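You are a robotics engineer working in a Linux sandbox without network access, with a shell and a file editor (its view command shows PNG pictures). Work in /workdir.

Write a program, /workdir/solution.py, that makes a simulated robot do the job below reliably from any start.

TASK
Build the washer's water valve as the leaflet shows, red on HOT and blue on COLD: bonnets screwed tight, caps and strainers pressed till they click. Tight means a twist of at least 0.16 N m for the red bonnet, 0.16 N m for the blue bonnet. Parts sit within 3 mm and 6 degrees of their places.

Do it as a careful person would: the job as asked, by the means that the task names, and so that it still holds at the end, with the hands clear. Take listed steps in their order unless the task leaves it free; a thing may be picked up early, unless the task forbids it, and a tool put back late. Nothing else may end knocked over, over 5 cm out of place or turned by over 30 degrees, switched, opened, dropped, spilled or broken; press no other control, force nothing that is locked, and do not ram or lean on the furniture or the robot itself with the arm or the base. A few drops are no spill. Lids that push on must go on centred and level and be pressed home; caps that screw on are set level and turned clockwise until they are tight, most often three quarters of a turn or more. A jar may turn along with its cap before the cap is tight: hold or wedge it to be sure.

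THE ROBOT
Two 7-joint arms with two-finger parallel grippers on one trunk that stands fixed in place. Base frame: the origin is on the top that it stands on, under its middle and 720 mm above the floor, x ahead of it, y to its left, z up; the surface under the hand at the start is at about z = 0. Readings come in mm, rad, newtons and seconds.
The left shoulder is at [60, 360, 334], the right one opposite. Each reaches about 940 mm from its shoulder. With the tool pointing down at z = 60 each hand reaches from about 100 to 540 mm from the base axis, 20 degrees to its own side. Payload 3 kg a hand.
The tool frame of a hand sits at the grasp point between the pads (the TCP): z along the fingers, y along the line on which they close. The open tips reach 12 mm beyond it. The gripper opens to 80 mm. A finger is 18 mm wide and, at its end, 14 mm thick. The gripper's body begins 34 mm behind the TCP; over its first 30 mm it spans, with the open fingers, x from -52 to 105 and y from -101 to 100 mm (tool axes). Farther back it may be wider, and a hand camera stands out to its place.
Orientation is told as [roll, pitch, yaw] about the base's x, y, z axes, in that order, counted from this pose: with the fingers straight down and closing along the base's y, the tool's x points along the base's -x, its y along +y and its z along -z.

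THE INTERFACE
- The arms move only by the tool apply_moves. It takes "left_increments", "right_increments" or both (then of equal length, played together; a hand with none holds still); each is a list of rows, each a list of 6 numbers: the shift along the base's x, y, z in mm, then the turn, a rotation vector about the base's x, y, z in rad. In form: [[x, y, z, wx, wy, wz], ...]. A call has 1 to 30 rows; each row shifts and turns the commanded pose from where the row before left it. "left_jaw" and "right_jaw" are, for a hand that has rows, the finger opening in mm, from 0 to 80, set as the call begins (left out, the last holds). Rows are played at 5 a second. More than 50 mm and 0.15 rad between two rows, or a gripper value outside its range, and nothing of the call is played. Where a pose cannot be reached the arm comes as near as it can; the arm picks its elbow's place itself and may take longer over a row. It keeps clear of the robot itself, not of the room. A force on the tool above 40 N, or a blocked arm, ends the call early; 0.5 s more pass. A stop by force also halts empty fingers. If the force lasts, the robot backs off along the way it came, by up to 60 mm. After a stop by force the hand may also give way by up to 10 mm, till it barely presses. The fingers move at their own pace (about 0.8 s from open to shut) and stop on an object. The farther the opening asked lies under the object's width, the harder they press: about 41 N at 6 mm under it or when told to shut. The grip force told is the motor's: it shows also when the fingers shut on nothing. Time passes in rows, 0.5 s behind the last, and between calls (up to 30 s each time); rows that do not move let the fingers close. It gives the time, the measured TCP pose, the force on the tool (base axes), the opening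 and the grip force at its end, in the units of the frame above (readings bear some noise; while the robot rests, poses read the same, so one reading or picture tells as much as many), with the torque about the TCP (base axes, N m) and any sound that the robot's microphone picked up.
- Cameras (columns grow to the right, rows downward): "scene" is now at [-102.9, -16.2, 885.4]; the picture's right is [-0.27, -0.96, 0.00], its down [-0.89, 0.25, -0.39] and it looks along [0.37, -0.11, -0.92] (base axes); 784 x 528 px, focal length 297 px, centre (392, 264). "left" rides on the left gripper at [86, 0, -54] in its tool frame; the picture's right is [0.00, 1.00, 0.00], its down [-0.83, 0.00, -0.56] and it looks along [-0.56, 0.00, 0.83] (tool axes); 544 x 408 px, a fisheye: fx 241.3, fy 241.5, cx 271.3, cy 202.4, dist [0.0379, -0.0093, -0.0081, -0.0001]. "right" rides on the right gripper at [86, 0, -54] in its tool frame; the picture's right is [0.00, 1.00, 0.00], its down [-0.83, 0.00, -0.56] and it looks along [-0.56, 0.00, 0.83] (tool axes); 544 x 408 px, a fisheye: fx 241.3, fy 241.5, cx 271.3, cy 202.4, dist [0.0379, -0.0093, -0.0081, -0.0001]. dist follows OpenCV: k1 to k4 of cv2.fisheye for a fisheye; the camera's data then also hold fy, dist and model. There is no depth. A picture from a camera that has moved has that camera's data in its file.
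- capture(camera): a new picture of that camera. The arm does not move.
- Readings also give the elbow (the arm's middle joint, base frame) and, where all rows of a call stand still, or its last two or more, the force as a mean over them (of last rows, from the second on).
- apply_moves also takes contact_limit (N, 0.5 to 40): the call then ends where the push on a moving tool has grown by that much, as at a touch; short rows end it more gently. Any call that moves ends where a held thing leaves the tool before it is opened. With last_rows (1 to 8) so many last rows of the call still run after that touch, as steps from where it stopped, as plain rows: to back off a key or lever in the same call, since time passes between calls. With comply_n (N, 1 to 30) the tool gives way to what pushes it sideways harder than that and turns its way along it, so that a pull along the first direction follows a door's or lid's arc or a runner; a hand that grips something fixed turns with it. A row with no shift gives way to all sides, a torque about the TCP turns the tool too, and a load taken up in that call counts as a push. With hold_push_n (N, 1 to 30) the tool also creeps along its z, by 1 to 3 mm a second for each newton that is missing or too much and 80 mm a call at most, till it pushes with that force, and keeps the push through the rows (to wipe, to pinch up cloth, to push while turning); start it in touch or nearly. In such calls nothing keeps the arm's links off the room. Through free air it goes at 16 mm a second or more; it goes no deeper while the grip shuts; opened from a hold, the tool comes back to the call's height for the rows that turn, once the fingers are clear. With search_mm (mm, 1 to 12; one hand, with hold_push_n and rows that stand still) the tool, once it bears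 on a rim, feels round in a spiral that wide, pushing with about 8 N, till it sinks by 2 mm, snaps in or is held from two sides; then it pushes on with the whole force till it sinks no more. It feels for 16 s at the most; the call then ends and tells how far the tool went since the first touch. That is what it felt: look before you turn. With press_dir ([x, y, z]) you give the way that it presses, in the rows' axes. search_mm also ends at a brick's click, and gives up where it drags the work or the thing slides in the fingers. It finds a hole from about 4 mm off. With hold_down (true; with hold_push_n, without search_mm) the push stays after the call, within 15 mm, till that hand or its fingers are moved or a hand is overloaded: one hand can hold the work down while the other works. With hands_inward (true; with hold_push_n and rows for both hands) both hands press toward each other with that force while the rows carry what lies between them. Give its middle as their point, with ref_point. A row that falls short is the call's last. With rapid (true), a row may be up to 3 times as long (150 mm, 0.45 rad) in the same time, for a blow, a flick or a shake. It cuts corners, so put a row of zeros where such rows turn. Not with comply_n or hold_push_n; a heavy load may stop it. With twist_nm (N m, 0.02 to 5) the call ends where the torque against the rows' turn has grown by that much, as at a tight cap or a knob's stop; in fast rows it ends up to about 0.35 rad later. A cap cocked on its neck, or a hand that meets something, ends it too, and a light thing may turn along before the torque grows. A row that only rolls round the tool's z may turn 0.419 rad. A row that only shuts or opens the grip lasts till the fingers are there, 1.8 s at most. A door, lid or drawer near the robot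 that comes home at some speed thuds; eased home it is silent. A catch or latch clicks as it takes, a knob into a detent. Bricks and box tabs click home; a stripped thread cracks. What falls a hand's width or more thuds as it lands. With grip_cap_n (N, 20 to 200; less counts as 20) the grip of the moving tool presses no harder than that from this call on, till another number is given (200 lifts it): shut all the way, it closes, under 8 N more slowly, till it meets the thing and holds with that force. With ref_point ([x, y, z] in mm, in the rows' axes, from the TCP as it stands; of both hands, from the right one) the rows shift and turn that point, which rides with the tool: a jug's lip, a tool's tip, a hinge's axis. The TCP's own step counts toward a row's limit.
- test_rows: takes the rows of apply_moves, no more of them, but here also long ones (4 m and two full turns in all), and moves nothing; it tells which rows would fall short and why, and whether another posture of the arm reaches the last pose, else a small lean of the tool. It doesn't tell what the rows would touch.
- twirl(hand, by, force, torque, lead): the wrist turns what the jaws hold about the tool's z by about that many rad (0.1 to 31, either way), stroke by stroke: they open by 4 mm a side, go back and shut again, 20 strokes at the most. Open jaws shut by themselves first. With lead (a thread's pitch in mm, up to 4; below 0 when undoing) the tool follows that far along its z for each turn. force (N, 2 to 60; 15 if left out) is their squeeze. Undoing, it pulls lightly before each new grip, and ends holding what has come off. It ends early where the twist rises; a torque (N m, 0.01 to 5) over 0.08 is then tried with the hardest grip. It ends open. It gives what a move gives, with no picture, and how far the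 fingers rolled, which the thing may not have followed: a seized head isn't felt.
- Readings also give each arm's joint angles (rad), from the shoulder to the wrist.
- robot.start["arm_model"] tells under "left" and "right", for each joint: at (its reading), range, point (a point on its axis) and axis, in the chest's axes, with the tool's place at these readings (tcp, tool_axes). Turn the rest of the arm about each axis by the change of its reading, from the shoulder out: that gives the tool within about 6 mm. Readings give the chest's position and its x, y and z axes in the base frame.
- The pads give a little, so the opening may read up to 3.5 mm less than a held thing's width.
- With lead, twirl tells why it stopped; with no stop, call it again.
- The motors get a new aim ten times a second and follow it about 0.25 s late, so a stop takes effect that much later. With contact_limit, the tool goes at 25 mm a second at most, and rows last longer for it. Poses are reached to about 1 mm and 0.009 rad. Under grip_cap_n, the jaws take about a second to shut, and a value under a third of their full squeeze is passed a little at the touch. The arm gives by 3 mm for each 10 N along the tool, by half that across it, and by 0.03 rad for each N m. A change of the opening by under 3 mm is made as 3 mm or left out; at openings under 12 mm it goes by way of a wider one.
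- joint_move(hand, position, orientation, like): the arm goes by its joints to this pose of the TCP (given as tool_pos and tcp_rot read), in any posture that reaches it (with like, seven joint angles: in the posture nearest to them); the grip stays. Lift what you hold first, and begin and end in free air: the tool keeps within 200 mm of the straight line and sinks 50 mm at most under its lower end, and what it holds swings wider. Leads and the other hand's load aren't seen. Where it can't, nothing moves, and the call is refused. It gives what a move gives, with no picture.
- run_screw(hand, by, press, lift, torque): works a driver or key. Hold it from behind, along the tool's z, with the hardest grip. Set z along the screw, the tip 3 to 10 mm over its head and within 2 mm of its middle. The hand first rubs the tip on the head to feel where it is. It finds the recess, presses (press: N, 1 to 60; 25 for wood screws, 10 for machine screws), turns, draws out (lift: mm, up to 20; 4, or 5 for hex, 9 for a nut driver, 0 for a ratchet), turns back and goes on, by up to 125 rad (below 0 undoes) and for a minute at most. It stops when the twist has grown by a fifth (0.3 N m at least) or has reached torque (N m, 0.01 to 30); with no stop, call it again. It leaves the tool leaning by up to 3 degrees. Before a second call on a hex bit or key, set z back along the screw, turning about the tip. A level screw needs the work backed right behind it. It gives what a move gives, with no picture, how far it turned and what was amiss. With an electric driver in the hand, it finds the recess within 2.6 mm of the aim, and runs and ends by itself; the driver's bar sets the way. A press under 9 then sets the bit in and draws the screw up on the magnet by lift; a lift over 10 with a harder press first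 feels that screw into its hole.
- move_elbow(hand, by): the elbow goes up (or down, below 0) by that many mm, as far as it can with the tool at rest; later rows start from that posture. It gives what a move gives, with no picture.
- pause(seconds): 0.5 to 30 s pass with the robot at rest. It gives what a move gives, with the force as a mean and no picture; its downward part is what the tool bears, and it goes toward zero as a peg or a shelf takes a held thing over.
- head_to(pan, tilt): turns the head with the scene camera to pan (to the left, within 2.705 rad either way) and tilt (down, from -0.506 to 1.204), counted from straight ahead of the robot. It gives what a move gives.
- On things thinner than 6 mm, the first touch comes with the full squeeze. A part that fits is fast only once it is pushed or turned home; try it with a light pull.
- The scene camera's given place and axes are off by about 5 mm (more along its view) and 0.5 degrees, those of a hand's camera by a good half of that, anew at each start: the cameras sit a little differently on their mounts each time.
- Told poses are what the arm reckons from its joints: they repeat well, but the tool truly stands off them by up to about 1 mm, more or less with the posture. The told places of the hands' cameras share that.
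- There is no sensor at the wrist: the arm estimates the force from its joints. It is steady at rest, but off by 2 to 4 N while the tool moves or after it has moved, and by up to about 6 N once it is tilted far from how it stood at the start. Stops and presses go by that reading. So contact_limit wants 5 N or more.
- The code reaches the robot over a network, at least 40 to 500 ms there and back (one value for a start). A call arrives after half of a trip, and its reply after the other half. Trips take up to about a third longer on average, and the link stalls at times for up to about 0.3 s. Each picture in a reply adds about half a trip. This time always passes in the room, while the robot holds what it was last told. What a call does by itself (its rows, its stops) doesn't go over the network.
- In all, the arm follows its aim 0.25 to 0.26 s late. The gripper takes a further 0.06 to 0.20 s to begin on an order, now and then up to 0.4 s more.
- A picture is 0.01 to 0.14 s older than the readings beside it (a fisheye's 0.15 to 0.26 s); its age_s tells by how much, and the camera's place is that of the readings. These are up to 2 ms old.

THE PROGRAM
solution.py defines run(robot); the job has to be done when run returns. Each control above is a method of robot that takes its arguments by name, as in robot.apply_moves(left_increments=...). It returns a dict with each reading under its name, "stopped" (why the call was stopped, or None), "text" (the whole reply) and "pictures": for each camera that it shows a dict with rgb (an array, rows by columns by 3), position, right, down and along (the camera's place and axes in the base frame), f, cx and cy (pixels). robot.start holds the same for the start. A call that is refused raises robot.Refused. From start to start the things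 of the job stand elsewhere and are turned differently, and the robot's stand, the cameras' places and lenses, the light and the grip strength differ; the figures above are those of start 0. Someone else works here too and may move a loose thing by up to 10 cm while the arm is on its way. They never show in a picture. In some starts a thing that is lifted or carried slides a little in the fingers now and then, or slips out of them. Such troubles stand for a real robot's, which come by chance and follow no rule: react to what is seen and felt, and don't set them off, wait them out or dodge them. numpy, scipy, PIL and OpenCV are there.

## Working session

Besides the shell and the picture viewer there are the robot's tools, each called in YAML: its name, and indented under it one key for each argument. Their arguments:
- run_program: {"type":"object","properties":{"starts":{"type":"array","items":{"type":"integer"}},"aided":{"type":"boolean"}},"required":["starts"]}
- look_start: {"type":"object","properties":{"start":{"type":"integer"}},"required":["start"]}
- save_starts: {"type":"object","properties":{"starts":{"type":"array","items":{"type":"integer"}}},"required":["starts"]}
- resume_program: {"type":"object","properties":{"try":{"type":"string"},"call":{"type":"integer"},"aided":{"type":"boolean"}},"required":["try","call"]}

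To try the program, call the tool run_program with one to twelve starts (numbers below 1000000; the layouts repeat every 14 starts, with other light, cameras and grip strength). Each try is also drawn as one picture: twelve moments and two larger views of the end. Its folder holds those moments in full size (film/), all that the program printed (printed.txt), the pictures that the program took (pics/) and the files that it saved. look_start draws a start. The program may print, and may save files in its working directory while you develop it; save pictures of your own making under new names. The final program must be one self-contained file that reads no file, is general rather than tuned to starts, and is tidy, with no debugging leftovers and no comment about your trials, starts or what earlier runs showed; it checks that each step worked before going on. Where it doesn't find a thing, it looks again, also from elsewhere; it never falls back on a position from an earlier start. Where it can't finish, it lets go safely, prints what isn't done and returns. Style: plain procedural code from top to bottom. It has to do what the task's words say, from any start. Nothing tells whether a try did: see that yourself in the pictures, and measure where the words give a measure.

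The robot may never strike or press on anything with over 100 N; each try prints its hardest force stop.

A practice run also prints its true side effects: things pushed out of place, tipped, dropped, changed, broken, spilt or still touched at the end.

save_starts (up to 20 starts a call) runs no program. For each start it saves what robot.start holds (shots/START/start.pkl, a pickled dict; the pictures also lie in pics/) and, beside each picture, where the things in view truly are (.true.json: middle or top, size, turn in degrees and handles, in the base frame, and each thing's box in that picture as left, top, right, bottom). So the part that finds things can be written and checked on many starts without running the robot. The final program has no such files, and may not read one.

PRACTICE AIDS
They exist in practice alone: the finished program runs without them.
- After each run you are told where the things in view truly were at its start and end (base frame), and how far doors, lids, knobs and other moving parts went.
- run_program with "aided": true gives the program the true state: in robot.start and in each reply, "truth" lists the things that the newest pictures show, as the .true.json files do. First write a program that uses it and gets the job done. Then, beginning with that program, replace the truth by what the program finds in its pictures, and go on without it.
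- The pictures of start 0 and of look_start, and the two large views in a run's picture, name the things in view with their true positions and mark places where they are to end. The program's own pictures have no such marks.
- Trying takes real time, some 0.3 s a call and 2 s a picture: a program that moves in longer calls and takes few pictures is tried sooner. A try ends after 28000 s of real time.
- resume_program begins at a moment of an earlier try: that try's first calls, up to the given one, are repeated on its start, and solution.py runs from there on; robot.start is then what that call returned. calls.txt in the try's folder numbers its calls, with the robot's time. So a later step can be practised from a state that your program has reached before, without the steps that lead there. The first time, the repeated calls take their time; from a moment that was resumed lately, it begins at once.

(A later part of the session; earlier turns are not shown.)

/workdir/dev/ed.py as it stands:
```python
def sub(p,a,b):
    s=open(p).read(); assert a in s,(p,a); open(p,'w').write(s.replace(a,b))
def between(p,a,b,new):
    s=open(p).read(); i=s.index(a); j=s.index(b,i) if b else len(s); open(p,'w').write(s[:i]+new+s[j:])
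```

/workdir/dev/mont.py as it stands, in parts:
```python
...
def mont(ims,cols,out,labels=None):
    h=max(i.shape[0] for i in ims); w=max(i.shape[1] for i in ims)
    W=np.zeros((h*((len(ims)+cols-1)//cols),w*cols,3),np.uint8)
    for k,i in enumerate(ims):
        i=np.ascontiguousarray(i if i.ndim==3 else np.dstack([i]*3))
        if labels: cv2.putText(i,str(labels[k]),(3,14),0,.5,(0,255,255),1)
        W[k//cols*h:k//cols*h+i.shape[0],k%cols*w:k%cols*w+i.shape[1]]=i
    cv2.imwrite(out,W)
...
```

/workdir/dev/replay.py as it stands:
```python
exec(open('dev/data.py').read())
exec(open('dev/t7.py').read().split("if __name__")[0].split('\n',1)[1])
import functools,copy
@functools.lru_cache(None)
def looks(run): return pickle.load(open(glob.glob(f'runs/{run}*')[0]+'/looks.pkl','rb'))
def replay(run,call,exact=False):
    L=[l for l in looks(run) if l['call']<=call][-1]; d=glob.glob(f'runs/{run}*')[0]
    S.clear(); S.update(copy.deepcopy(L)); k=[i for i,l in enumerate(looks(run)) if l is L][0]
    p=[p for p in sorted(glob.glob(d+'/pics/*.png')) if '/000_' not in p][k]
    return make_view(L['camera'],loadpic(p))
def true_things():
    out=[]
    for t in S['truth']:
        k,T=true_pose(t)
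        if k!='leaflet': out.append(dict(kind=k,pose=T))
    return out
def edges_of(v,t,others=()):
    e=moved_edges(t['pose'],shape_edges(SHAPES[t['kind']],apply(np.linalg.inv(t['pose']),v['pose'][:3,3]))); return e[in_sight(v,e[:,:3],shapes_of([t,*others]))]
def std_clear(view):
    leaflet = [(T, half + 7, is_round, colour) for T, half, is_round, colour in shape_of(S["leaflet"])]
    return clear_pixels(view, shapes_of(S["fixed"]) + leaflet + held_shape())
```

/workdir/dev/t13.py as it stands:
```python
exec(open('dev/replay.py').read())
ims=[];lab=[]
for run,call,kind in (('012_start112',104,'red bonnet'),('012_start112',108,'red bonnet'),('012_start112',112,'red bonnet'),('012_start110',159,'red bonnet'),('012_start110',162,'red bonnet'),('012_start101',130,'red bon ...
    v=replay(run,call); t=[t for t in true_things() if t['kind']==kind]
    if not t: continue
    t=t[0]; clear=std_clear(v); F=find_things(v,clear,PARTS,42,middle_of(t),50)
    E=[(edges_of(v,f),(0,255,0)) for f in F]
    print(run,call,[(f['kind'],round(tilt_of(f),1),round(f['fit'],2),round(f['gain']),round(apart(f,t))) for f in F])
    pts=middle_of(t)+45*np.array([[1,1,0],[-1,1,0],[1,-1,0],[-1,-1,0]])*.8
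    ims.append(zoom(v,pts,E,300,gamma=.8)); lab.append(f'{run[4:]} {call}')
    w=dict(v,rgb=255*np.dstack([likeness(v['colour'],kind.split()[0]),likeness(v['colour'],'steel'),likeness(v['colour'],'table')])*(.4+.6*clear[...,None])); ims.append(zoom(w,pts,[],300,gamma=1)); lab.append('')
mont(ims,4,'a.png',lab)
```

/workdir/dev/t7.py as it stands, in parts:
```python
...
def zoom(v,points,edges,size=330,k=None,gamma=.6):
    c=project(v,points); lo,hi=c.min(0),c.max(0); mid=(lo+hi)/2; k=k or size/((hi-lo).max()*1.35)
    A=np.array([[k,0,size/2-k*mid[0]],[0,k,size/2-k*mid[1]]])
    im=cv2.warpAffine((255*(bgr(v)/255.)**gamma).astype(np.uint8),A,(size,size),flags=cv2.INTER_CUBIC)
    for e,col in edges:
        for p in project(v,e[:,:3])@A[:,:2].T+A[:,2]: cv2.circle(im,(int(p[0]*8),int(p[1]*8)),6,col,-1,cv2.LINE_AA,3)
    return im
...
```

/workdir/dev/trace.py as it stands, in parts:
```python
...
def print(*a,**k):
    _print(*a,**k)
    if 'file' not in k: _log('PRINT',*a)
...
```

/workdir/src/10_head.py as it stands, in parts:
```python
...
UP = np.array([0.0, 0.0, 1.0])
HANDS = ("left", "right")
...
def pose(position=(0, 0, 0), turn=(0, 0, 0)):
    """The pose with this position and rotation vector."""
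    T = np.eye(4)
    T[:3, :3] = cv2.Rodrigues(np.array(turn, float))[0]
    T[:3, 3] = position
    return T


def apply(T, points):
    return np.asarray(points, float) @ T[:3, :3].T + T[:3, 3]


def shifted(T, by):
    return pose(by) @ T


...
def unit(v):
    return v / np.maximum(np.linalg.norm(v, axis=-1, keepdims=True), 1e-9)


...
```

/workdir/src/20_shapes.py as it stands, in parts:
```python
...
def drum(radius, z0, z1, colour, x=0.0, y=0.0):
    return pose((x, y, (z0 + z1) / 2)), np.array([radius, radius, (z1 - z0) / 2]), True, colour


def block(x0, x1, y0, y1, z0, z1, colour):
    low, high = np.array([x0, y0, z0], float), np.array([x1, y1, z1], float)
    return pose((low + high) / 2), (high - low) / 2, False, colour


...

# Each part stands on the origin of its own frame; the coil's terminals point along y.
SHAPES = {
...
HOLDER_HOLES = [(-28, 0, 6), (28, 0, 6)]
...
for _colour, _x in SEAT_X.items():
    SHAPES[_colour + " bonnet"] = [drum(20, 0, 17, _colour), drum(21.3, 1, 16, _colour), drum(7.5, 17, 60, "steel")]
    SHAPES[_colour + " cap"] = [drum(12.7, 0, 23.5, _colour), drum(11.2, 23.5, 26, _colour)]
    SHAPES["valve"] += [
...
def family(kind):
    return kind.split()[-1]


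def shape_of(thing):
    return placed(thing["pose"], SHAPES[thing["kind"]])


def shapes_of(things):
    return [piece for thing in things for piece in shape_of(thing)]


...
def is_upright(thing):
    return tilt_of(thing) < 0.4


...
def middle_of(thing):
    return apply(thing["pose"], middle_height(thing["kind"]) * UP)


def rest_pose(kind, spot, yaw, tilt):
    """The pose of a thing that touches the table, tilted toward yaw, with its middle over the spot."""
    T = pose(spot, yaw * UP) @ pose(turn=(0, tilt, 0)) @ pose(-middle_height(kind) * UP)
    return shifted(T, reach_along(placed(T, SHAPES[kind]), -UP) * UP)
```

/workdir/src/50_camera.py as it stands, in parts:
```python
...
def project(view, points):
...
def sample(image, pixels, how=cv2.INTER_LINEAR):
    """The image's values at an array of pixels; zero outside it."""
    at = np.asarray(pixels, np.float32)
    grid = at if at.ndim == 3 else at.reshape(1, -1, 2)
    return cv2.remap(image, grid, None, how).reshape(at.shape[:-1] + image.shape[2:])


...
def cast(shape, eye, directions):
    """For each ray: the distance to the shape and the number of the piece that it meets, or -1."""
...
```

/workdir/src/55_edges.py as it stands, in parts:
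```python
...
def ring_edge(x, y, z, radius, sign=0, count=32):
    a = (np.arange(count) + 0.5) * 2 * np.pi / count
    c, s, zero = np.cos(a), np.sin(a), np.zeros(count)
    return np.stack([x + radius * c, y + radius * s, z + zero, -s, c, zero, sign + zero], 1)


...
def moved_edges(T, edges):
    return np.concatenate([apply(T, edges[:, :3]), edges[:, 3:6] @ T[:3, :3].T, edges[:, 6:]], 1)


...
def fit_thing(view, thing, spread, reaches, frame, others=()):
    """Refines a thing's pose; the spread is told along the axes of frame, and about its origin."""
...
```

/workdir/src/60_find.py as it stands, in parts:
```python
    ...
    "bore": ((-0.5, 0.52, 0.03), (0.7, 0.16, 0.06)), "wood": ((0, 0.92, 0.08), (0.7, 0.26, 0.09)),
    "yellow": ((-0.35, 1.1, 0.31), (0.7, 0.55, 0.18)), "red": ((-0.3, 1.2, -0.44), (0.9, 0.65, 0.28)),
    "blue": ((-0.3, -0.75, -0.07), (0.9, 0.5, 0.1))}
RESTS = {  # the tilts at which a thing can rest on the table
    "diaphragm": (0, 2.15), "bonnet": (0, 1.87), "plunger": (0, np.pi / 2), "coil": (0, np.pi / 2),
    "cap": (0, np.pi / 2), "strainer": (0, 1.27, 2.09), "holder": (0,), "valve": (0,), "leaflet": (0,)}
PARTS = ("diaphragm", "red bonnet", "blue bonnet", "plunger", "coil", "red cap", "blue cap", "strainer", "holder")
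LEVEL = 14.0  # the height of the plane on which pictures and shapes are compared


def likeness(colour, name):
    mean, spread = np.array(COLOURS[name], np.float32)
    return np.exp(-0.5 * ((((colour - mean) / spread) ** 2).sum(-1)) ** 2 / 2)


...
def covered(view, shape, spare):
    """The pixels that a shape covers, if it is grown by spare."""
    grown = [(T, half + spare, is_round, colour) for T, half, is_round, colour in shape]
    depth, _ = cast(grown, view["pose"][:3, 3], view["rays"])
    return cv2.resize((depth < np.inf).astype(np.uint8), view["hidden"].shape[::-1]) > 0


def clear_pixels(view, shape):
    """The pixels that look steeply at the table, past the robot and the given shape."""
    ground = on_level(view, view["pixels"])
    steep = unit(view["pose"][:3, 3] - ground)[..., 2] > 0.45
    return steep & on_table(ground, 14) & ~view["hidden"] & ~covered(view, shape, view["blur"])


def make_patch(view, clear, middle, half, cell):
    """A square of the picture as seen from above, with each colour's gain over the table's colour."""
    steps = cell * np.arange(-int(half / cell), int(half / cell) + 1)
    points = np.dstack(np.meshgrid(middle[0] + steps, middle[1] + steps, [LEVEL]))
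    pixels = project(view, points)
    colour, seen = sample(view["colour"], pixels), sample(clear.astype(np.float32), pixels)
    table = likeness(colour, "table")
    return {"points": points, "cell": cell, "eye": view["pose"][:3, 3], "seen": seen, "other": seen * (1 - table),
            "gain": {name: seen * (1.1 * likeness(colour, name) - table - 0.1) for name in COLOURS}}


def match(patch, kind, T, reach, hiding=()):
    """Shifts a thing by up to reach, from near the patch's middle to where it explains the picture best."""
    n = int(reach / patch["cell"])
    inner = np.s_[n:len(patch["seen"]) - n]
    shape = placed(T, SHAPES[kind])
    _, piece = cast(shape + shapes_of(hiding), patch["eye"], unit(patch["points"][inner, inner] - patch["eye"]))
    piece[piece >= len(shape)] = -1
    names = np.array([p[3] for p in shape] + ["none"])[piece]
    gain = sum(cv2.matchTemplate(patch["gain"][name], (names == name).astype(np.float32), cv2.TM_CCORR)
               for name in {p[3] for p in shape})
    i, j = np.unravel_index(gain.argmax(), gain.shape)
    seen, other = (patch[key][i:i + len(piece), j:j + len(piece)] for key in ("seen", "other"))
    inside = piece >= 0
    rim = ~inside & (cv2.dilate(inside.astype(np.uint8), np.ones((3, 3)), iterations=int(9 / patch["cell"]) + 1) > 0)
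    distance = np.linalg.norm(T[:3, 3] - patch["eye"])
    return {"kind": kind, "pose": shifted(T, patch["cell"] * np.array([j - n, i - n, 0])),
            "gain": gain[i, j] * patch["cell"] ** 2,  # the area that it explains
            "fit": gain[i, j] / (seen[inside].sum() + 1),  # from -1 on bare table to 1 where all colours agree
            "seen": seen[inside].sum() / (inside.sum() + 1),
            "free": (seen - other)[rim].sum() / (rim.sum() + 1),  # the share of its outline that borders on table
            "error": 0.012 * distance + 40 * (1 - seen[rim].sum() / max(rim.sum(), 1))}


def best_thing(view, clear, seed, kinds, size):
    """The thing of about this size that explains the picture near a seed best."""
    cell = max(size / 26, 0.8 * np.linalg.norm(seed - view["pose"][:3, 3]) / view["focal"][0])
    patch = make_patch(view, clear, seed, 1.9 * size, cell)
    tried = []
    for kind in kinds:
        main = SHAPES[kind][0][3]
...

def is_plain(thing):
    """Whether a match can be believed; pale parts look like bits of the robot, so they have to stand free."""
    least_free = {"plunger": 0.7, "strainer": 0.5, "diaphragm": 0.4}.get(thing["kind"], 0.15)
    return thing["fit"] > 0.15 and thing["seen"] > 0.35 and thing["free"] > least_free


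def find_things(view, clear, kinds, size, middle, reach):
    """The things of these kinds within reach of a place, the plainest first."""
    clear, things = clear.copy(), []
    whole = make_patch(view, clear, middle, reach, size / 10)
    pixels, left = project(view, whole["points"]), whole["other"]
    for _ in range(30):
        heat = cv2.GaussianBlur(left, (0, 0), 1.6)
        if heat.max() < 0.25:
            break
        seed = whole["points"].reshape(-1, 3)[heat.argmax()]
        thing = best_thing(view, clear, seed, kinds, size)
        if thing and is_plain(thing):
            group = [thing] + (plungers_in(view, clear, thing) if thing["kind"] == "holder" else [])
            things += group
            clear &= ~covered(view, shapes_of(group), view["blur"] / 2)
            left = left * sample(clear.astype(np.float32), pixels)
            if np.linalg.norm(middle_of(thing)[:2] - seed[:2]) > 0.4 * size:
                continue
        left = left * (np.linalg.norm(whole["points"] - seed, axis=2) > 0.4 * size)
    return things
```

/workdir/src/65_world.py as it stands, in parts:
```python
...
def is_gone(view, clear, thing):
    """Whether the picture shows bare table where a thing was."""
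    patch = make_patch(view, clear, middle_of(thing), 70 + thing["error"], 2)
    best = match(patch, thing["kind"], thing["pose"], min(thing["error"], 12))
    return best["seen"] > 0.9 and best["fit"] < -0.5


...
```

View /workdir/a.png

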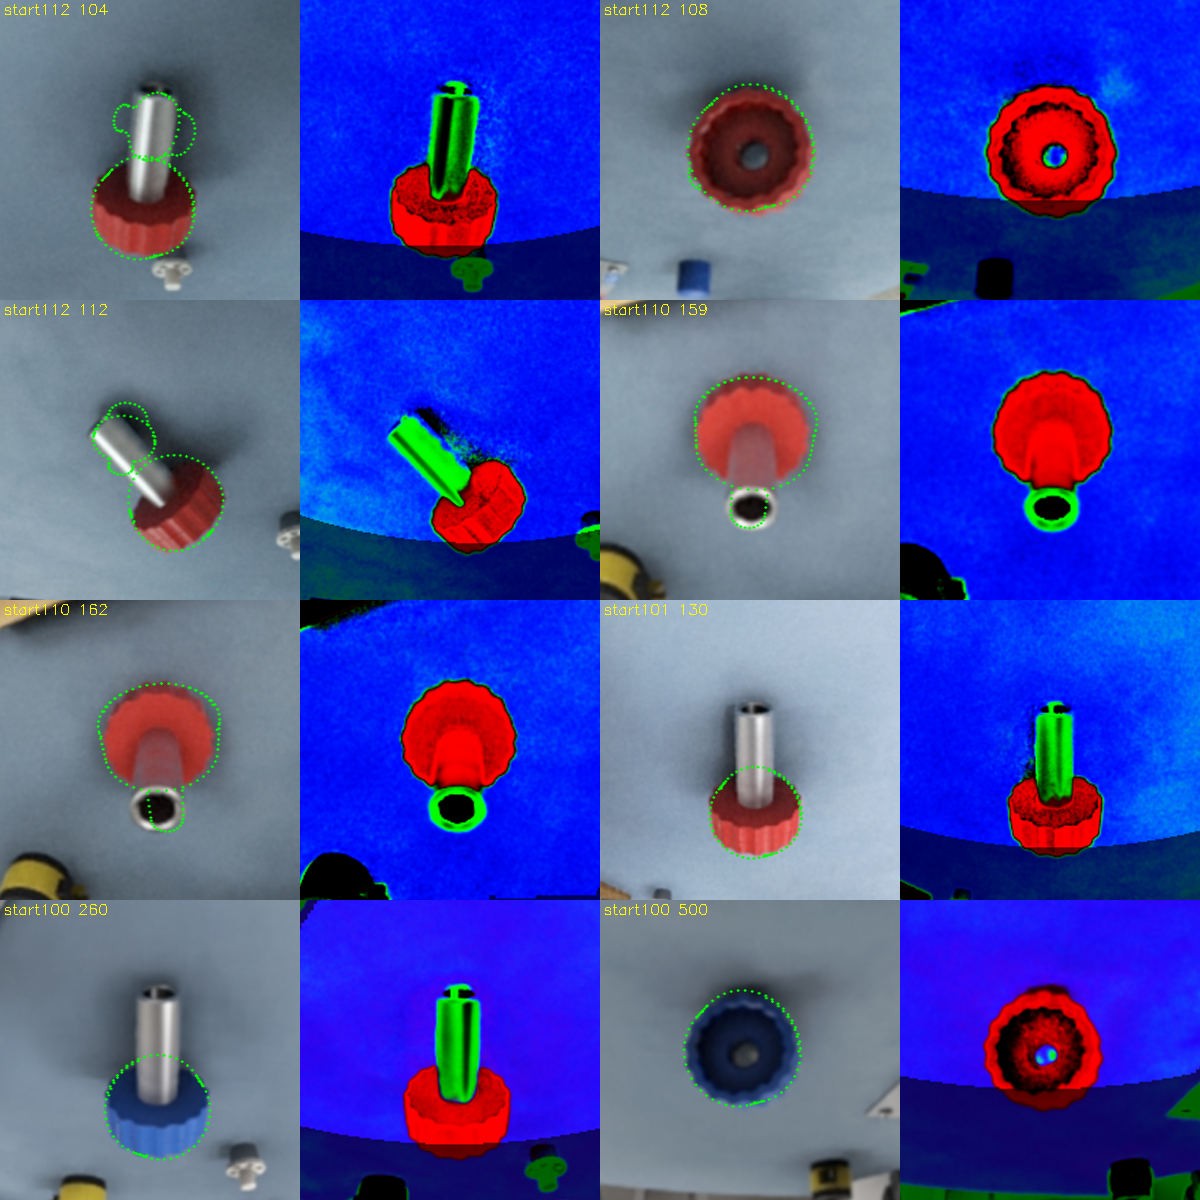

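```bash
cd /workdir && cat dev/data.py dev/t7.py; ls runs; cat runs/012_start100*/log.txt | cut -c1-260 | head -150
```

```text
exec(open('dev/common.py').read())
def things_of(s):
    out=[]
    for t in truth(s):
        k,T=true_pose(t)
        if k!='leaflet': out.append(dict(kind=k,pose=T))
    return out
def leaflet_of(s):
    return [true_pose(t)[1] for t in truth(s) if t['name']=='leaflet'][0]
def valve_of(s):
    L=s%14
    yaw={12:-90,2:-135,6:-135,9:-135}.get(L,-45); c={12:(250,-150),2:(283,212),6:(283,212),9:(283,212)}.get(L,(283,-212))
    return pose((*c,0),np.radians(yaw)*UP)@pose((0,19.5,0))
def run_view(path,jaw=80):
    """a wrist picture of an old run; the joints are made up"""
    pic=loadpic(path); hand=path.split('_')[-1][:-4]
    C=camera_pose(pic); R=np.array([[0,1,0],[-0.83,0,-0.56],[-0.56,0,0.83]]).T
    M=np.eye(4); M[:3,:3]=Rotation.from_matrix(R).as_matrix(); M[:3,3]=(86,0,-54)
    T=C@np.linalg.inv(M); q=postures(hand,T)
    S['tool'][hand]=T; S['joints'][hand]=q[np.argmin(np.abs(q[:,2]))]; S['jaw'][hand]=jaw
    o=other(hand); S['joints'][o]=np.array([-1.5,-1.2,0,2.8,0,1.5,0.]); 
    return make_view(hand,pic)
exec(open('dev/data.py').read())
def held_views(runs=('010_start9','010_start12')):
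    for run in runs:
        s=int(run.split('start')[1]); d=start(s)
        for kind,hand,in_hand,tool,told,mount,jaw,joints,tr,rgb in pickle.load(open(f'runs/{run}/held.pkl','rb')):
            pic=dict(d['pictures'][hand]); pic.update(rgb=rgb,position=told[:3,3],right=told[:3,0],down=told[:3,1],along=told[:3,2])
            S['tool'][hand]=tool; S['joints'][hand]=joints; S['jaw'][hand]=jaw; S['mount'][hand]=mount
            v=make_view(hand,pic); v['rgb']=rgb.astype(np.float32)
            yield kind,hand,in_hand,tool,v
def zoom(v,points,edges,size=330,k=None,gamma=.6):
    c=project(v,points); lo,hi=c.min(0),c.max(0); mid=(lo+hi)/2; k=k or size/((hi-lo).max()*1.35)
    A=np.array([[k,0,size/2-k*mid[0]],[0,k,size/2-k*mid[1]]])
    im=cv2.warpAffine((255*(bgr(v)/255.)**gamma).astype(np.uint8),A,(size,size),flags=cv2.INTER_CUBIC)
    for e,col in edges:
        for p in project(v,e[:,:3])@A[:,:2].T+A[:,2]: cv2.circle(im,(int(p[0]*8),int(p[1]*8)),6,col,-1,cv2.LINE_AA,3)
    return im
if __name__=='__main__':
    ims=[];lab=[]
    for kind,hand,in_hand,tool,v in held_views(('010_start9',)):
        T=tool@in_hand; e=moved_edges(T,shape_edges(SHAPES[kind],apply(np.linalg.inv(T),v['pose'][:3,3])))
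        ims.append(zoom(v,e[:,:3],[(e,(0,255,0))],300)); lab.append(kind+' '+hand)
    mont(ims,5,'a.png',lab)
002_start0
003_start6
004_start12
005_start12
005_start26
007_start0
007_start3
007_start9
008_start0
008_start3
008_start9
009_start0
009_start3
009_start9
010_start0
010_start12
010_start3
010_start9
011_start3
012_start100
012_start101
012_start110
012_start112
[ 16   32s] calibrate 2 [-1.2 -1.4 -2.2] [295.7 200.2   0. ] -134.96 0.88
[ 34   69s] calibrate 4 [-0.5 -3.7 -7.1] [295.5 200.    0. ] -135.12 0.87
[ 34   69s] survey 52s [('red bonnet', [264.0, -11.0], 11), ('red cap', [624.0, 439.0], 15), ('diaphragm', [62.0, -132.0], 11), ('coil', [543.0, 282.0], 15), ('blue cap', [156.0, -58.0], 9), ('strainer', [489.0, 404.0], 4), ('plunger', [61.0, 189.0], 3), ('str
[ 34   69s] install diaphragm red
[ 34   69s]   pick diaphragm right [333.9 118.6  20.5] lean -0.00 tilt 0.00
[ 37  102s]     fit diaphragm moved [0.6 0.3 0.1] [ 0. -0. -0.] share 0.86 true-est [ 0.  -0.5 -0.1] tilt 0 yaw -174.0 est yaw -0 tilt 0
[ 41  113s]   picked w 6.8
[ 41  113s]   fit_part diaphragm red 0
[ 45  118s]     fit diaphragm moved [-0.2 -0.3 -0.8] [ 0.  -0.3  0. ] share 0.65 true-est [ 0.  -0.4 -0.6] tilt 0 yaw -174.0 est yaw -0 tilt 0
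[ 45  118s]     valve [-0.1  0.4 -0.1] [0.  0.  0.1] 0.89
[ 47  121s]     lower [-0.   0.2  0.8]
[ 52  128s]     fit diaphragm moved [-0.4  0.5  2.1] [-0.3 -0.3 -0. ] share 0.59 true-est [-0.5 -0.2 -2.1] tilt 0 yaw -174.0 est yaw -135 tilt 0
[ 52  128s] install diaphragm blue
[ 52  128s]   pick diaphragm right [  62.2 -131.9   22.4] lean 0.25 tilt 0.00
[ 56  141s]     fit diaphragm moved [-0.1  0.4  0.1] [-0.  0.  0.] share 0.83 true-est [ 0.4 -0.4 -0.1] tilt 0 yaw -154.0 est yaw 0 tilt 0
[ 60  150s]   picked w 6.5
[ 60  150s]   put right 0.00
[ 61  156s] REFUSED joint_move it found no way there; nothing moved
[ 61  156s] REFUSED joint_move it found no way there; nothing moved
[ 67  166s]     fit diaphragm moved [-0.5  0.6 -0.6] [-0.  -0.7 -0. ] share 0.82 true-est [-0.6 -0.7 -0.3] tilt 0 yaw -139.0 est yaw 15 tilt 1
[ 69  172s]     lower [ 0.3 -0.1  0.2]
[ 74  178s]   was put [392.6 127.4  98.2] cpu 8s
[ 74  178s]   pick diaphragm right [393.9 127.4  20.5] lean -0.00 tilt 0.00
[ 77  183s]     fit diaphragm moved [-0.8  0.2  0.1] [0. 0. 0.] share 0.82 true-est [ 0.4 -0.6 -0.1] tilt 0 yaw -139.0 est yaw 0 tilt 0
[ 81  193s]   picked w 6.8
[ 81  193s]   fit_part diaphragm blue 0
[ 85  197s]     fit diaphragm moved [-0.3  0.4 -0.8] [-0.  -0.3 -0. ] share 0.96 true-est [ 0.2 -0.5 -0.5] tilt 0 yaw -141.0 est yaw -0 tilt 0
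[ 85  197s]     valve [0.4 0.3 0.2] [ 0.1 -0.1  0. ] 0.90
[ 87  201s]     lower [-0.3  0.6  0.8]
[ 92  207s]     fit diaphragm moved [-0.1 -0.7  1.7] [0.5 0.1 0. ] share 0.67 true-est [ 0.4 -0.4 -1.7] tilt 0 yaw -141.0 est yaw -135 tilt 0
[ 92  207s] install red bonnet red
[ 92  207s]   pick red bonnet right [258.8  -0.8  17.5] lean 0.70 tilt 1.87
[ 97  215s]     fit red bonnet moved [-0.2  0.5  0. ] [-0.  -0.  -0.6] share 0.91 true-est [-1.4 -0.2 -0.2] tilt 107 yaw 98.0 est yaw 97 tilt 107
[101  225s]   picked w 14.8
[101  225s]   put right 0.37
[105  234s]     fit red bonnet moved [ 0.6 -0.   0.1] [-0.   0.1  0. ] share 0.79 true-est [ 0.  -0.5  0.3] tilt 21 yaw 15.0 est yaw -165 tilt 21
[107  240s]     lower [0.8 0.4 0.4]
[112  246s]   was put [233.   58.  123.6] cpu 7s
[112  246s]   pick red bonnet right [236.4  60.4  42. ] lean -0.00 tilt 0.00
[115  253s]     fit red bonnet moved [ 1. -0.  0.] [0. 0. 0.] share 0.87 true-est [-0.3 -0.5 -0. ] tilt 0 yaw 13.0 est yaw 0 tilt 0
[119  264s]   picked w 15.6
[119  264s]   fit_part red bonnet red 0
[123  268s]     fit red bonnet moved [-0.2 -0.2 -0.4] [ 0.1 -0.3  0. ] share 0.78 true-est [ 0.3 -0.2 -0.1] tilt 0 yaw 13.0 est yaw 0 tilt 0
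[123  268s]     valve [-0.4  0.4 -0.1] [ 0.   0.  -0.1] 0.88
[125  272s]     lower [ 0.3 -0.3  6.7]
[126  312s]      twirl {'by': 12, 'force': 30, 'torque': 0.22, 'lead': 2.0} [323.6 227.8  86.2] F [-1.2, -1.4, 1.5] w 25.5 None {'fingers rolled': 12.008, 'strokes': 5}
[127  349s]      twirl {'by': 12, 'force': 30, 'torque': 0.22, 'lead': 2.0} [324.7 229.1  83.9] F [-1.3, -1.1, 0.4] w 25.8 the twist at the wrist rose to the torque asked for {'fingers rolled': 6.999, 'strokes': 5}
[132  355s]     fit red bonnet moved [-0.1  0.   1.2] [ 0.3 -0.3  0. ] share 0.80 true-est [ 0.1 -0.5 -1.2] tilt 0 yaw 13.0 est yaw -135 tilt 0
[132  355s] install blue bonnet blue
[132  355s]   pick blue bonnet right [363.  356.3  17.1] lean -0.40 tilt 1.87
[135  364s]   NOT AS PLANNED w 80.2
[135  364s]   pick blue bonnet right [423.8 333.9  17.5] lean 0.70 tilt 1.87
[139  373s]   NOT AS PLANNED w 80.2
[139  373s]   pick blue bonnet left [361.1 351.8  17.1] lean -0.40 tilt 1.87
[147  397s]   NOT AS PLANNED w 80.2
[147  397s]   pick blue bonnet left [425.4 335.1  17.5] lean 0.70 tilt 1.87
[151  408s]   NOT AS PLANNED w 80.2
[151  408s]   pick blue bonnet left [361.1 351.6  17.1] lean -0.40 tilt 1.87
[156  421s]   NOT AS PLANNED w 80.2
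[156  421s]   pick blue bonnet left [426.1 335.5  17.5] lean 0.70 tilt 1.87
[160  430s]   NOT AS PLANNED w 80.2
[160  430s]   pick blue bonnet left [361.8 352.3  17.1] lean -0.40 tilt 1.87
[164  441s]   NOT AS PLANNED w 80.2
[164  441s]   pick blue bonnet left [425.1 335.3  17.5] lean 0.70 tilt 1.87
[168  452s]   NOT AS PLANNED w 80.2
[168  452s]   pick blue bonnet left [361.5 351.7  17.1] lean -0.40 tilt 1.87
[172  464s]   NOT AS PLANNED w 80.2
[172  464s]   pick blue bonnet left [426.1 335.5  17.5] lean 0.70 tilt 1.87
[176  475s]   NOT AS PLANNED w 80.2
[176  475s]   pick blue bonnet left [360.9 352.   17.1] lean -0.40 tilt 1.87
[180  488s]   NOT AS PLANNED w 80.2
[180  488s]   pick blue bonnet left [427.6 360.6  17.1] lean -0.40 tilt 1.87
[184  502s]   NOT AS PLANNED w 80.2
[184  502s]   pick blue bonnet left [361.9 352.5  17.1] lean -0.40 tilt 1.87
[188  520s]   NOT AS PLANNED w 80.2
[188  520s]   pick blue bonnet left [427.9 359.   17.1] lean -0.40 tilt 1.87
[192  534s]   NOT AS PLANNED w 80.2
[192  534s] PRINT the blue bonnet does not come to hand; trying again
[192  534s] RECOVER
[195  539s]   pick blue bonnet right [369.6 330.2  14.5] lean -0.00 tilt 1.87
[204  558s]   NOT AS PLANNED w 80.2
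[204  558s]   pick blue bonnet left [362.4 353.7  17.1] lean -0.40 tilt 1.87
[211  581s]   NOT AS PLANNED w 80.2
[211  581s]   pick blue bonnet left [427.9 360.3  17.1] lean -0.40 tilt 1.87
[215  592s]   NOT AS PLANNED w 80.2
[215  592s]   pick blue bonnet right [369.3 330.5  14.5] lean -0.00 tilt 1.87
[224  618s]   NOT AS PLANNED w 80.2
[224  618s]   pick blue bonnet left [362.1 354.   17.1] lean -0.40 tilt 1.87
[233  644s]   NOT AS PLANNED w 80.2
[233  644s]   pick blue bonnet left [425.7 335.5  17.5] lean 0.70 tilt 1.87
[237  656s]   NOT AS PLANNED w 80.2
[237  656s]   pick blue bonnet left [361.2 352.   17.1] lean -0.40 tilt 1.87
[242  670s]   NOT AS PLANNED w 80.2
[242  670s]   pick blue bonnet left [425.8 335.2  17.5] lean 0.70 tilt 1.87
[246  680s]   NOT AS PLANNED w 80.2
[246  680s]   pick blue bonnet left [360.7 351.4  17.1] lean -0.40 tilt 1.87
[250  692s]   NOT AS PLANNED w 80.2
[250  692s]   pick blue bonnet left [425.5 336.   17.5] lean 0.70 tilt 1.87
[254  703s]   NOT AS PLANNED w 80.2
[254  703s]   pick blue bonnet left [362.  352.3  17.1] lean -0.40 tilt 1.87
[258  716s]   NOT AS PLANNED w 80.2
[258  716s]   pick blue bonnet left [429.  341.1  17.5] lean 0.70 tilt 1.87
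[262  726s]   NOT AS PLANNED w 80.2
[262  726s]   pick blue bonnet left [361.9 351.4  17.1] lean -0.40 tilt 1.87
[266  739s]   NOT AS PLANNED w 80.2
[266  739s]   pick blue bonnet left [427.1 337.7  17.5] lean 0.70 tilt 1.87
[270  748s]   NOT AS PLANNED w 80.2
[270  748s] PRINT the blue bonnet does not come to hand; trying again
[270  748s] RECOVER
[273  752s]   pick blue bonnet left [362.  351.3  17.1] lean -0.40 tilt 1.87
[277  766s]   NOT AS PLANNED w 80.2
[277  766s]   pick blue bonnet left [426.8 337.5  17.5] lean 0.70 tilt 1.87
[281  775s]   NOT AS PLANNED w 80.2
[281  775s]   pick blue bonnet left [362.3 352.3  17.1] lean -0.40 tilt 1.87
[286  789s]   NOT AS PLANNED w 80.2
[286  789s]   pick blue bonnet left [428.1 358.7  17.1] lean -0.40 tilt 1.87
[290  804s]   NOT AS PLANNED w 80.2
[290  804s]   pick blue bonnet right [369.5 330.6  14.5] lean -0.00 tilt 1.87
[301  829s]   NOT AS PLANNED w 80.2
[301  829s]   pick blue bonnet left [362.5 353.6  17.1] lean -0.40 tilt 1.87
[308  853s]   NOT AS PLANNED w 80.2
[308  853s]   pick blue bonnet left [425.3 335.3  17.5] lean 0.70 tilt 1.87
[312  865s]   NOT AS PLANNED w 80.2
[312  865s]   pick blue bonnet left [361.  351.8  17.1] lean -0.40 tilt 1.87
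[317  880s]   NOT AS PLANNED w 80.2
[317  880s]   pick blue bonnet right [423.5 334.2  17.5] lean 0.70 tilt 1.87
[326  902s]   NOT AS PLANNED w 80.2
[326  902s]   pick blue bonnet left [361.3 352.5  17.1] lean -0.40 tilt 1.87
[326  902s] PRINT no free way for the right arm; trying again
[326  902s] RECOVER
[329  921s]   pick blue bonnet left [361.3 352.5  17.1] lean -0.40 tilt 1.87
[338  948s]   NOT AS PLANNED w 80.2
[338  948s]   pick blue bonnet left [425.8 335.8  17.5] lean 0.70 tilt 1.87
[342  959s]   NOT AS PLANNED w 80.2
[342  959s]   pick blue bonnet left [361.2 352.   17.1] lean -0.40 tilt 1.87
[346  973s]   NOT AS PLANNED w 80.2
[346  973s]   pick blue bonnet left [425.7 335.4  17.5] lean 0.70 tilt 1.87
[350  985s]   NOT AS PLANNED w 80.2
[350  985s]   pick blue bonnet right [362.6 351.4  17.1] lean -0.40 tilt 1.87
[358 1008s]   NOT AS PLANNED w 80.2
[358 1008s]   pick blue bonnet left [426.4 337.3  17.5] lean 0.70 tilt 1.87
[366 1026s]   NOT AS PLANNED w 80.2
[366 1026s]   pick blue bonnet left [362.1 351.2  17.1] lean -0.40 tilt 1.87
[371 1042s]   NOT AS PLANNED w 80.2
[371 1042s]   pick blue bonnet left [425.9 362.7  17.1] lean -0.40 tilt 1.87
[375 1057s]   NOT AS PLANNED w 80.2
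[375 1057s]   pick blue bonnet right [363.1 350.9  14.5] lean -0.00 tilt 1.87
[384 1078s]     fit blue bonnet moved [ 0.2 -0.   0. ] [ 0.  -0.  -2.3] share 0.76 true-est [-0.2 -0.8 -0.2] tilt 107 yaw 176.0 est yaw 174 tilt 107
[388 1087s]   picked w 14.8
[388 1087s]   put right 1.87
```

```bash
cd /workdir && cat > dev/t14.py <<'E'
exec(open('dev/replay.py').read())
ims=[];lab=[]
for run,call,kind in (('012_start112',108,'red bonnet'),('012_start100',500,'blue bonnet'),('012_start110',159,'red bonnet'),('012_start100',260,'blue bonnet')):
    v=replay(run,call); t=[t for t in true_things() if t['kind']==kind][0]
    T=t['pose']
    t['pose'],sh=fit_thing(v,t,[1,1,.3,.01,.01,.03],(3,2,2),pose(middle_of(t))); T=t['pose']
    E=[(moved_edges(T,ring_edge(0,0,z,r)),c) for z,r,c in ((0,21.3,(0,255,0)),(0,17,(0,255,255)),(14,17,(255,255,0)),(14,5.2,(255,0,255)),(60,5.2,(255,0,255)),(60,7.5,(0,255,0)))]
    pts=np.concatenate([e[:,:3] for e,c in E])
    ims.append(zoom(v,pts,E,400,gamma=.6)); lab.append(f'{run[4:]} {call}')
    ims.append(zoom(v,pts,[],400,gamma=.6)); lab.append('')
    for r in (19,15,12,8):
        c=sample(v['colour'],project(v,apply(T,ring_edge(0,0,0,r)[:,:3]))); print(run,call,r,np.percentile(c,[5,50,95],axis=0).T.tolist().__repr__()[:0],np.percentile(c,[5,50,95],axis=0).T.ravel())
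mont(ims,4,'a.png',lab)
E
python3 dev/t14.py
```

```text
012_start112 108 19  [-1.09 -0.85 -0.44  1.27  1.42  1.5  -0.59 -0.54 -0.5 ]
012_start112 108 15  [-1.76 -1.35 -0.83  1.14  1.36  1.95 -0.74 -0.52 -0.4 ]
012_start112 108 12  [-1.49 -1.03 -0.77  1.2   1.29  1.57 -0.62 -0.48 -0.42]
012_start112 108 8  [-0.83 -0.61  0.08  0.16  1.28  1.43 -0.53 -0.48 -0.05]
012_start100 500 19  [-1.56 -0.01  0.02 -0.9  -0.04 -0.01 -0.19 -0.01  0.01]
012_start100 500 15  [-1.71 -0.02  0.01 -0.84 -0.05 -0.03 -0.19 -0.01  0.01]
012_start100 500 12  [-1.92 -0.23  0.01 -0.8  -0.2  -0.03 -0.2  -0.05  0.01]
012_start100 500 8  [-2.05 -0.91  0.01 -1.08 -0.53 -0.05 -0.22 -0.11 -0.  ]
012_start110 159 19  [-0.79 -0.44 -0.22  0.77  1.2   1.67 -0.59 -0.51 -0.33]
012_start110 159 15  [-0.54 -0.34 -0.21  0.81  1.53  1.69 -0.59 -0.55 -0.35]
012_start110 159 12  [-0.43 -0.35 -0.23  0.82  1.65  1.71 -0.59 -0.57 -0.34]
012_start110 159 8  [-0.46 -0.4  -0.35  0.9   1.68  1.73 -0.61 -0.58 -0.38]
012_start100 260 19  [-1.   -0.28  0.23 -1.07 -0.84  0.18 -0.12 -0.07 -0.04]
012_start100 260 15  [-0.97 -0.28 -0.02 -1.06 -0.93  0.11 -0.12 -0.06 -0.03]
012_start100 260 12  [-0.94 -0.34 -0.1  -1.06 -0.93 -0.22 -0.14 -0.08 -0.03]
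012_start100 260 8  [-0.84 -0.73 -0.08 -1.05 -0.97 -0.81 -0.13 -0.1  -0.02]
```

View /workdir/a.png

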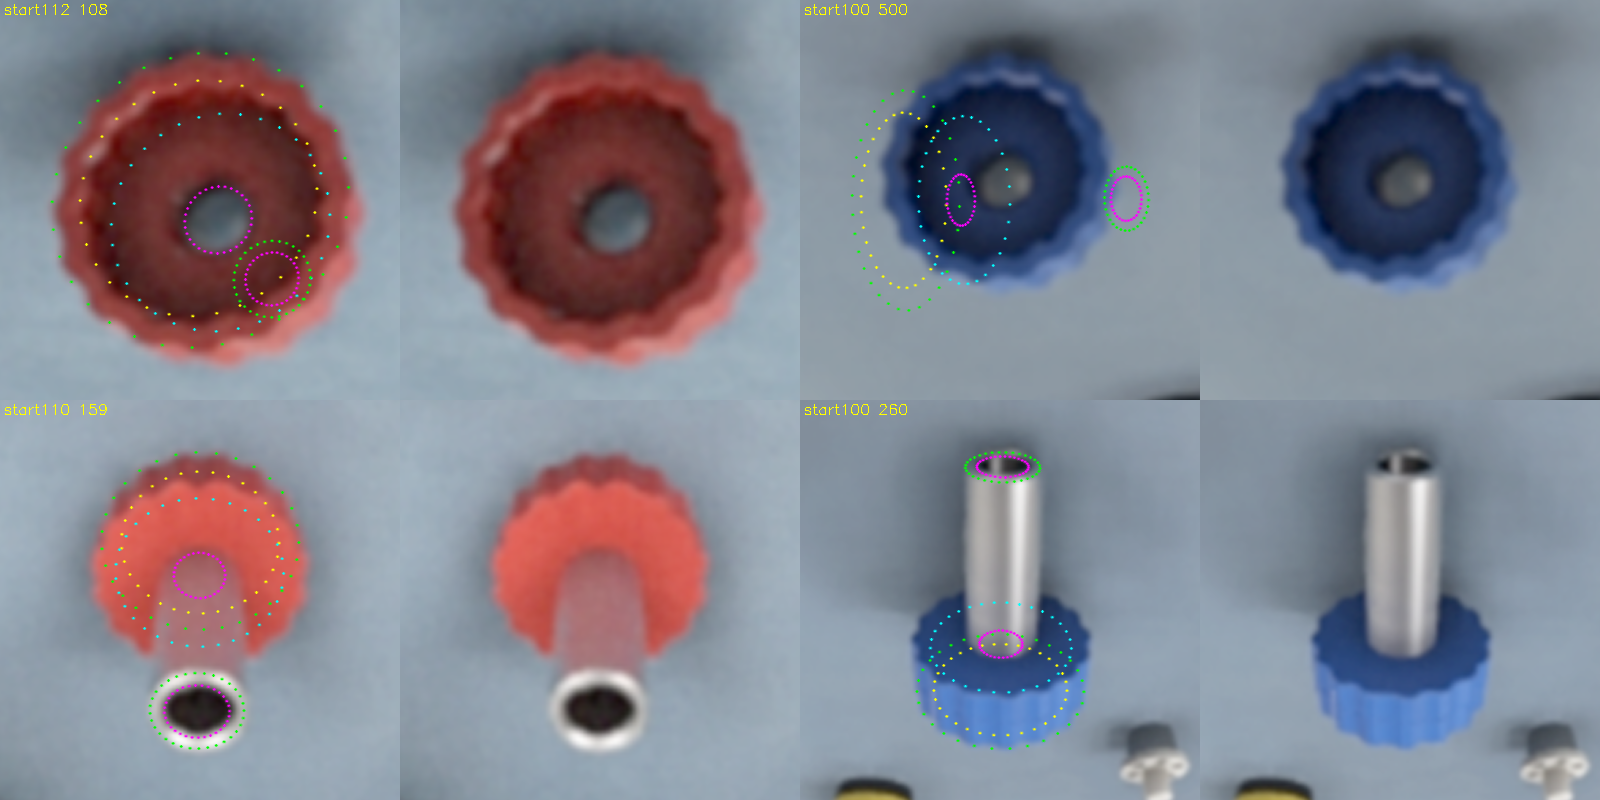

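```bash
cd /workdir && cp -r src dev/src_012 && python3 - <<'E'
exec(open('dev/ed.py').read())
p='src/20_shapes.py'
between(p,'# Each part stands','    "holder"','''# Each part stands on the origin of its own frame; its first piece is its heart. The coil's terminals point along y.
SHAPES = {
    "diaphragm": [drum(12.5, 1.3, 4.7, "black"), drum(9, 0, 1.3, "black"), drum(8.2, 4.7, 6.2, "black"),
                  drum(8.2, 6.2, 7.4, "cream"), drum(3.7, 7.4, 18, "cream")],
    "plunger": [drum(4.8, 1.2, 51, "steel"), drum(4, 0, 52, "steel")],
    "coil": [drum(18, 6, 28, "yellow"), drum(18, 0, 6, "black"), drum(18, 28, 34, "black"),
             block(-7.5, 7.5, 16, 24, 17, 29, "black"), block(-4.4, -3.6, 24, 31, 20, 26, "yellow"),
             block(3.6, 4.4, 24, 31, 20, 26, "yellow")],
    "strainer": [drum(9.4, 5, 13, "gauze"), drum(8.4, 0, 6, "gauze"), drum(12.5, 13, 15, "white"),
                 drum(4.6, 15, 28, "white")],
''')
sub(p,'''    SHAPES[_colour + " bonnet"] = [drum(20, 0, 17, _colour), drum(21.3, 1, 16, _colour), drum(7.5, 17, 60, "steel")]
''','''    SHAPES[_colour + " bonnet"] = [drum(21.2, 1, 16, _colour), drum(20, 0, 17, _colour),
                                   drum(7.5, 17, 59.9, "steel or " + _colour), drum(5.2, 59.9, 60, "black")]
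''')
sub(p,'''def rest_pose(''','''def heart_of(thing):
    return apply(thing["pose"], SHAPES[thing["kind"]][0][0][:3, 3])


def rest_pose(''')
p='src/60_find.py'
sub(p,'''"red": ((-0.3, 1.2, -0.44), (0.9, 0.65, 0.28)),
    "blue": ((-0.3, -0.75, -0.07), (0.9, 0.5, 0.1))}''','''"red": ((-0.5, 1.25, -0.45), (1.25, 0.7, 0.28)),
    "blue": ((-0.6, -0.75, -0.09), (1.4, 0.5, 0.15))}''')
sub(p,'LEVEL = 14.0  # the height of the plane on which pictures and shapes are compared\n','')
sub(p,'[..., 2] > 0.45','[..., 2] > 0.33')
between(p,'def make_patch','def is_plain','''def make_patch(view, clear, middle, half, cell):
    """A square of the picture around a point, turned to face the camera; its cells are measured at that point."""
    eye = view["pose"][:3, 3]
    across = unit(np.cross(view["pose"][:3, 1], middle - eye))
    steps = cell * np.arange(-int(half / cell), int(half / cell) + 1)
    points = middle + np.dstack(np.meshgrid(steps, steps)) @ np.array([across, np.cross(unit(middle - eye), across)])
    pixels = project(view, points)
    colour, seen = sample(view["colour"], pixels), sample(clear.astype(np.float32), pixels)
    return {"middle": middle, "points": points, "cell": cell, "eye": eye, "colour": colour, "seen": seen,
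            "table": likeness(colour, "table"), "gains": {}}


def gain_of(patch, names):
    """For each cell of a patch: how much better one of the named colours explains it than the table does."""
    if names not in patch["gains"]:
        like = np.max([likeness(patch["colour"], name) for name in names.split(" or ")], 0)
        patch["gains"][names] = patch["seen"] * (1.1 * like - patch["table"] - 0.1)
    return patch["gains"][names]


def slid(thing, eye, point):
    """The thing moved along the table till its heart lies on the line from the eye through a point."""
    heart = heart_of(thing)
    goal = eye + (point - eye) * (heart[2] - eye[2]) / min(point[2] - eye[2], -1)
    return {"kind": thing["kind"], "pose": shifted(thing["pose"], (goal - heart) * (1, 1, 0))}


def match(patch, thing, reach, hiding=()):
    """Shifts a thing by up to reach from the patch's middle, to where it explains the picture best."""
    eye, n = patch["eye"], int(reach / patch["cell"])
    inner = np.s_[n:len(patch["seen"]) - n]
    shape = shape_of(slid(thing, eye, patch["middle"]))
    _, piece = cast(shape + shapes_of(hiding), eye, unit(patch["points"][inner, inner] - eye))
    piece[piece >= len(shape)] = -1
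    names = np.array([p[3] for p in shape] + ["none"])[piece]
    gain = sum(cv2.matchTemplate(gain_of(patch, name), (names == name).astype(np.float32), cv2.TM_CCORR)
               for name in {p[3] for p in shape})
    i, j = np.unravel_index(gain.argmax(), gain.shape)
    seen, table = (patch[key][i:i + len(piece), j:j + len(piece)] for key in ("seen", "table"))
    inside = piece >= 0
    rim = ~inside & (cv2.dilate(inside.astype(np.uint8), np.ones((3, 3)), iterations=int(9 / patch["cell"]) + 1) > 0)
    thing = slid(thing, eye, patch["points"][i + len(piece) // 2, j + len(piece) // 2])
    away = eye - heart_of(thing)
    return dict(thing, gain=gain[i, j] * (patch["cell"] / np.linalg.norm(patch["middle"] - eye)) ** 2,  # a solid angle
                fit=gain[i, j] / (seen[inside].sum() + 1),  # from -1 on bare table to 1 where all colours agree
                seen=seen[inside].sum() / (inside.sum() + 1),
                free=(seen * table)[rim].sum() / (rim.sum() + 1),  # the share of its outline that borders on table
                error=0.01 * (away @ away) / away[2] + 40 * (1 - seen[rim].sum() / max(rim.sum(), 1)))


def best_thing(view, clear, seed, kinds, size):
    """The thing of about this size that explains the picture near a seed best."""
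    cell = max(size / 28, 0.8 * np.linalg.norm(seed - view["pose"][:3, 3]) / view["focal"][0])
    patch = make_patch(view, clear, seed, 2 * size, cell)
    tried = []
    for kind in kinds:
        main = SHAPES[kind][0][3]
        if np.maximum(gain_of(patch, main), 0).sum() * cell ** 2 > 30 or main == "gauze":
            for tilt in RESTS[family(kind)]:
                turns = [0] if tilt == 0 and family(kind) not in ("coil", "holder", "valve", "leaflet") else range(12)
                found = [match(patch, {"kind": kind, "pose": rest_pose(kind, seed, k * np.pi / 6, tilt)}, 0.6 * size)
                         for k in turns]
                tried.append(max(found, key=lambda thing: thing["gain"]))
    refined = []
    for thing in sorted(tried, key=lambda thing: -thing["gain"])[:4]:
        for turn in (0.26, 0.26, 0.13, 0.06):
            patch = make_patch(view, clear, heart_of(thing), 1.6 * size, cell)
            thing = max((match(patch, dict(thing, pose=pose(turn=k * turn * UP) @ thing["pose"]), 0.2 * size)
                         for k in (0, -1, 1)), key=lambda thing: thing["gain"])
        refined.append(thing)
    return max(refined, key=lambda thing: thing["gain"] * (1 if is_upright(thing) else 0.9), default=None)


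def match_at(view, clear, thing, reach, hiding=()):
    """How well a thing explains the picture within reach of where it is thought to be."""
    return match(make_patch(view, clear, heart_of(thing), 60 + reach, 1.3), thing, reach, hiding)


def plungers_in(view, clear, holder):
    """The plungers that stand in the holder's holes; only a hand's camera can tell."""
    if view["camera"] not in HANDS:
        return []
    holder["pose"], _ = fit_thing(view, holder, [3, 3, 0.1, 1e-3, 1e-3, 0.06], (5, 3, 2), holder["pose"])
    plungers = [{"kind": "plunger", "pose": holder["pose"] @ pose(hole)} for hole in HOLDER_HOLES]
    found = [dict(match_at(view, clear, plunger, 4, [holder]), **plunger) for plunger in plungers]
    return [plunger for plunger in found if plunger["fit"] > 0.15 and plunger["seen"] > 0.5]


''')
between(p,'def find_things',None,'''def find_things(view, clear, kinds, size, middle, reach):
    """The things of these kinds within reach of a place, the plainest first."""
    clear, things = clear.copy(), []
    steps = np.arange(-reach, reach, size / 10)
    grid = np.dstack(np.meshgrid(middle[0] + steps, middle[1] + steps, [size / 3]))
    pixels = project(view, grid)
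    left = sample(clear * (1 - likeness(view["colour"], "table")), pixels)
    for _ in range(30):
        heat = cv2.GaussianBlur(left, (0, 0), 1.6)
        if heat.max() < 0.25:
            break
        seed = grid.reshape(-1, 3)[heat.argmax()]
        thing = best_thing(view, clear, seed, kinds, size)
        if thing and is_plain(thing):
            group = [thing] + (plungers_in(view, clear, thing) if thing["kind"] == "holder" else [])
            things += group
            clear &= ~covered(view, shapes_of(group), view["blur"] / 2)
            left = left * sample(clear.astype(np.float32), pixels)
            if left.flat[heat.argmax()] < 0.1:
                continue
        left = left * (np.linalg.norm(grid - seed, axis=2) > 0.4 * size)
    return things


''')
sub('src/65_world.py','''    patch = make_patch(view, clear, middle_of(thing), 70 + thing["error"], 2)
    best = match(patch, thing["kind"], thing["pose"], min(thing["error"], 12))
''','''    best = match_at(view, clear, thing, min(thing["error"], 12))
''')
E
sed -i 's/round(f\[.gain.\])/round(1e4*f["gain"])/' dev/t13.py; sed -i 's/gain {f\[.gain.\]:.0f}/gain {1e4*f["gain"]:.0f}/g' dev/t9.py
python3 --version; time python3 dev/t13.py
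```

```text
Python 3.13.15
012_start112 104 [('red bonnet', np.float64(1.9), np.float32(0.66), 540, 4)]
012_start112 108 [('red bonnet', np.float64(1.9), np.float32(0.83), 552, 13)]
012_start112 112 [('red bonnet', np.float64(1.9), np.float32(0.86), 691, 3)]
012_start110 159 [('red bonnet', np.float64(0.0), np.float32(0.84), 445, 0)]
012_start110 162 [('red bonnet', np.float64(0.0), np.float32(0.82), 661, 1)]
012_start101 130 [('red bonnet', np.float64(1.9), np.float32(0.73), 588, 1)]
012_start100 260 [('blue bonnet', np.float64(1.9), np.float32(0.76), 576, 1)]
012_start100 500 [('blue bonnet', np.float64(1.9), np.float32(0.84), 476, 2)]
real	0m8.138s
user	0m7.886s
sys	0m0.280s
```

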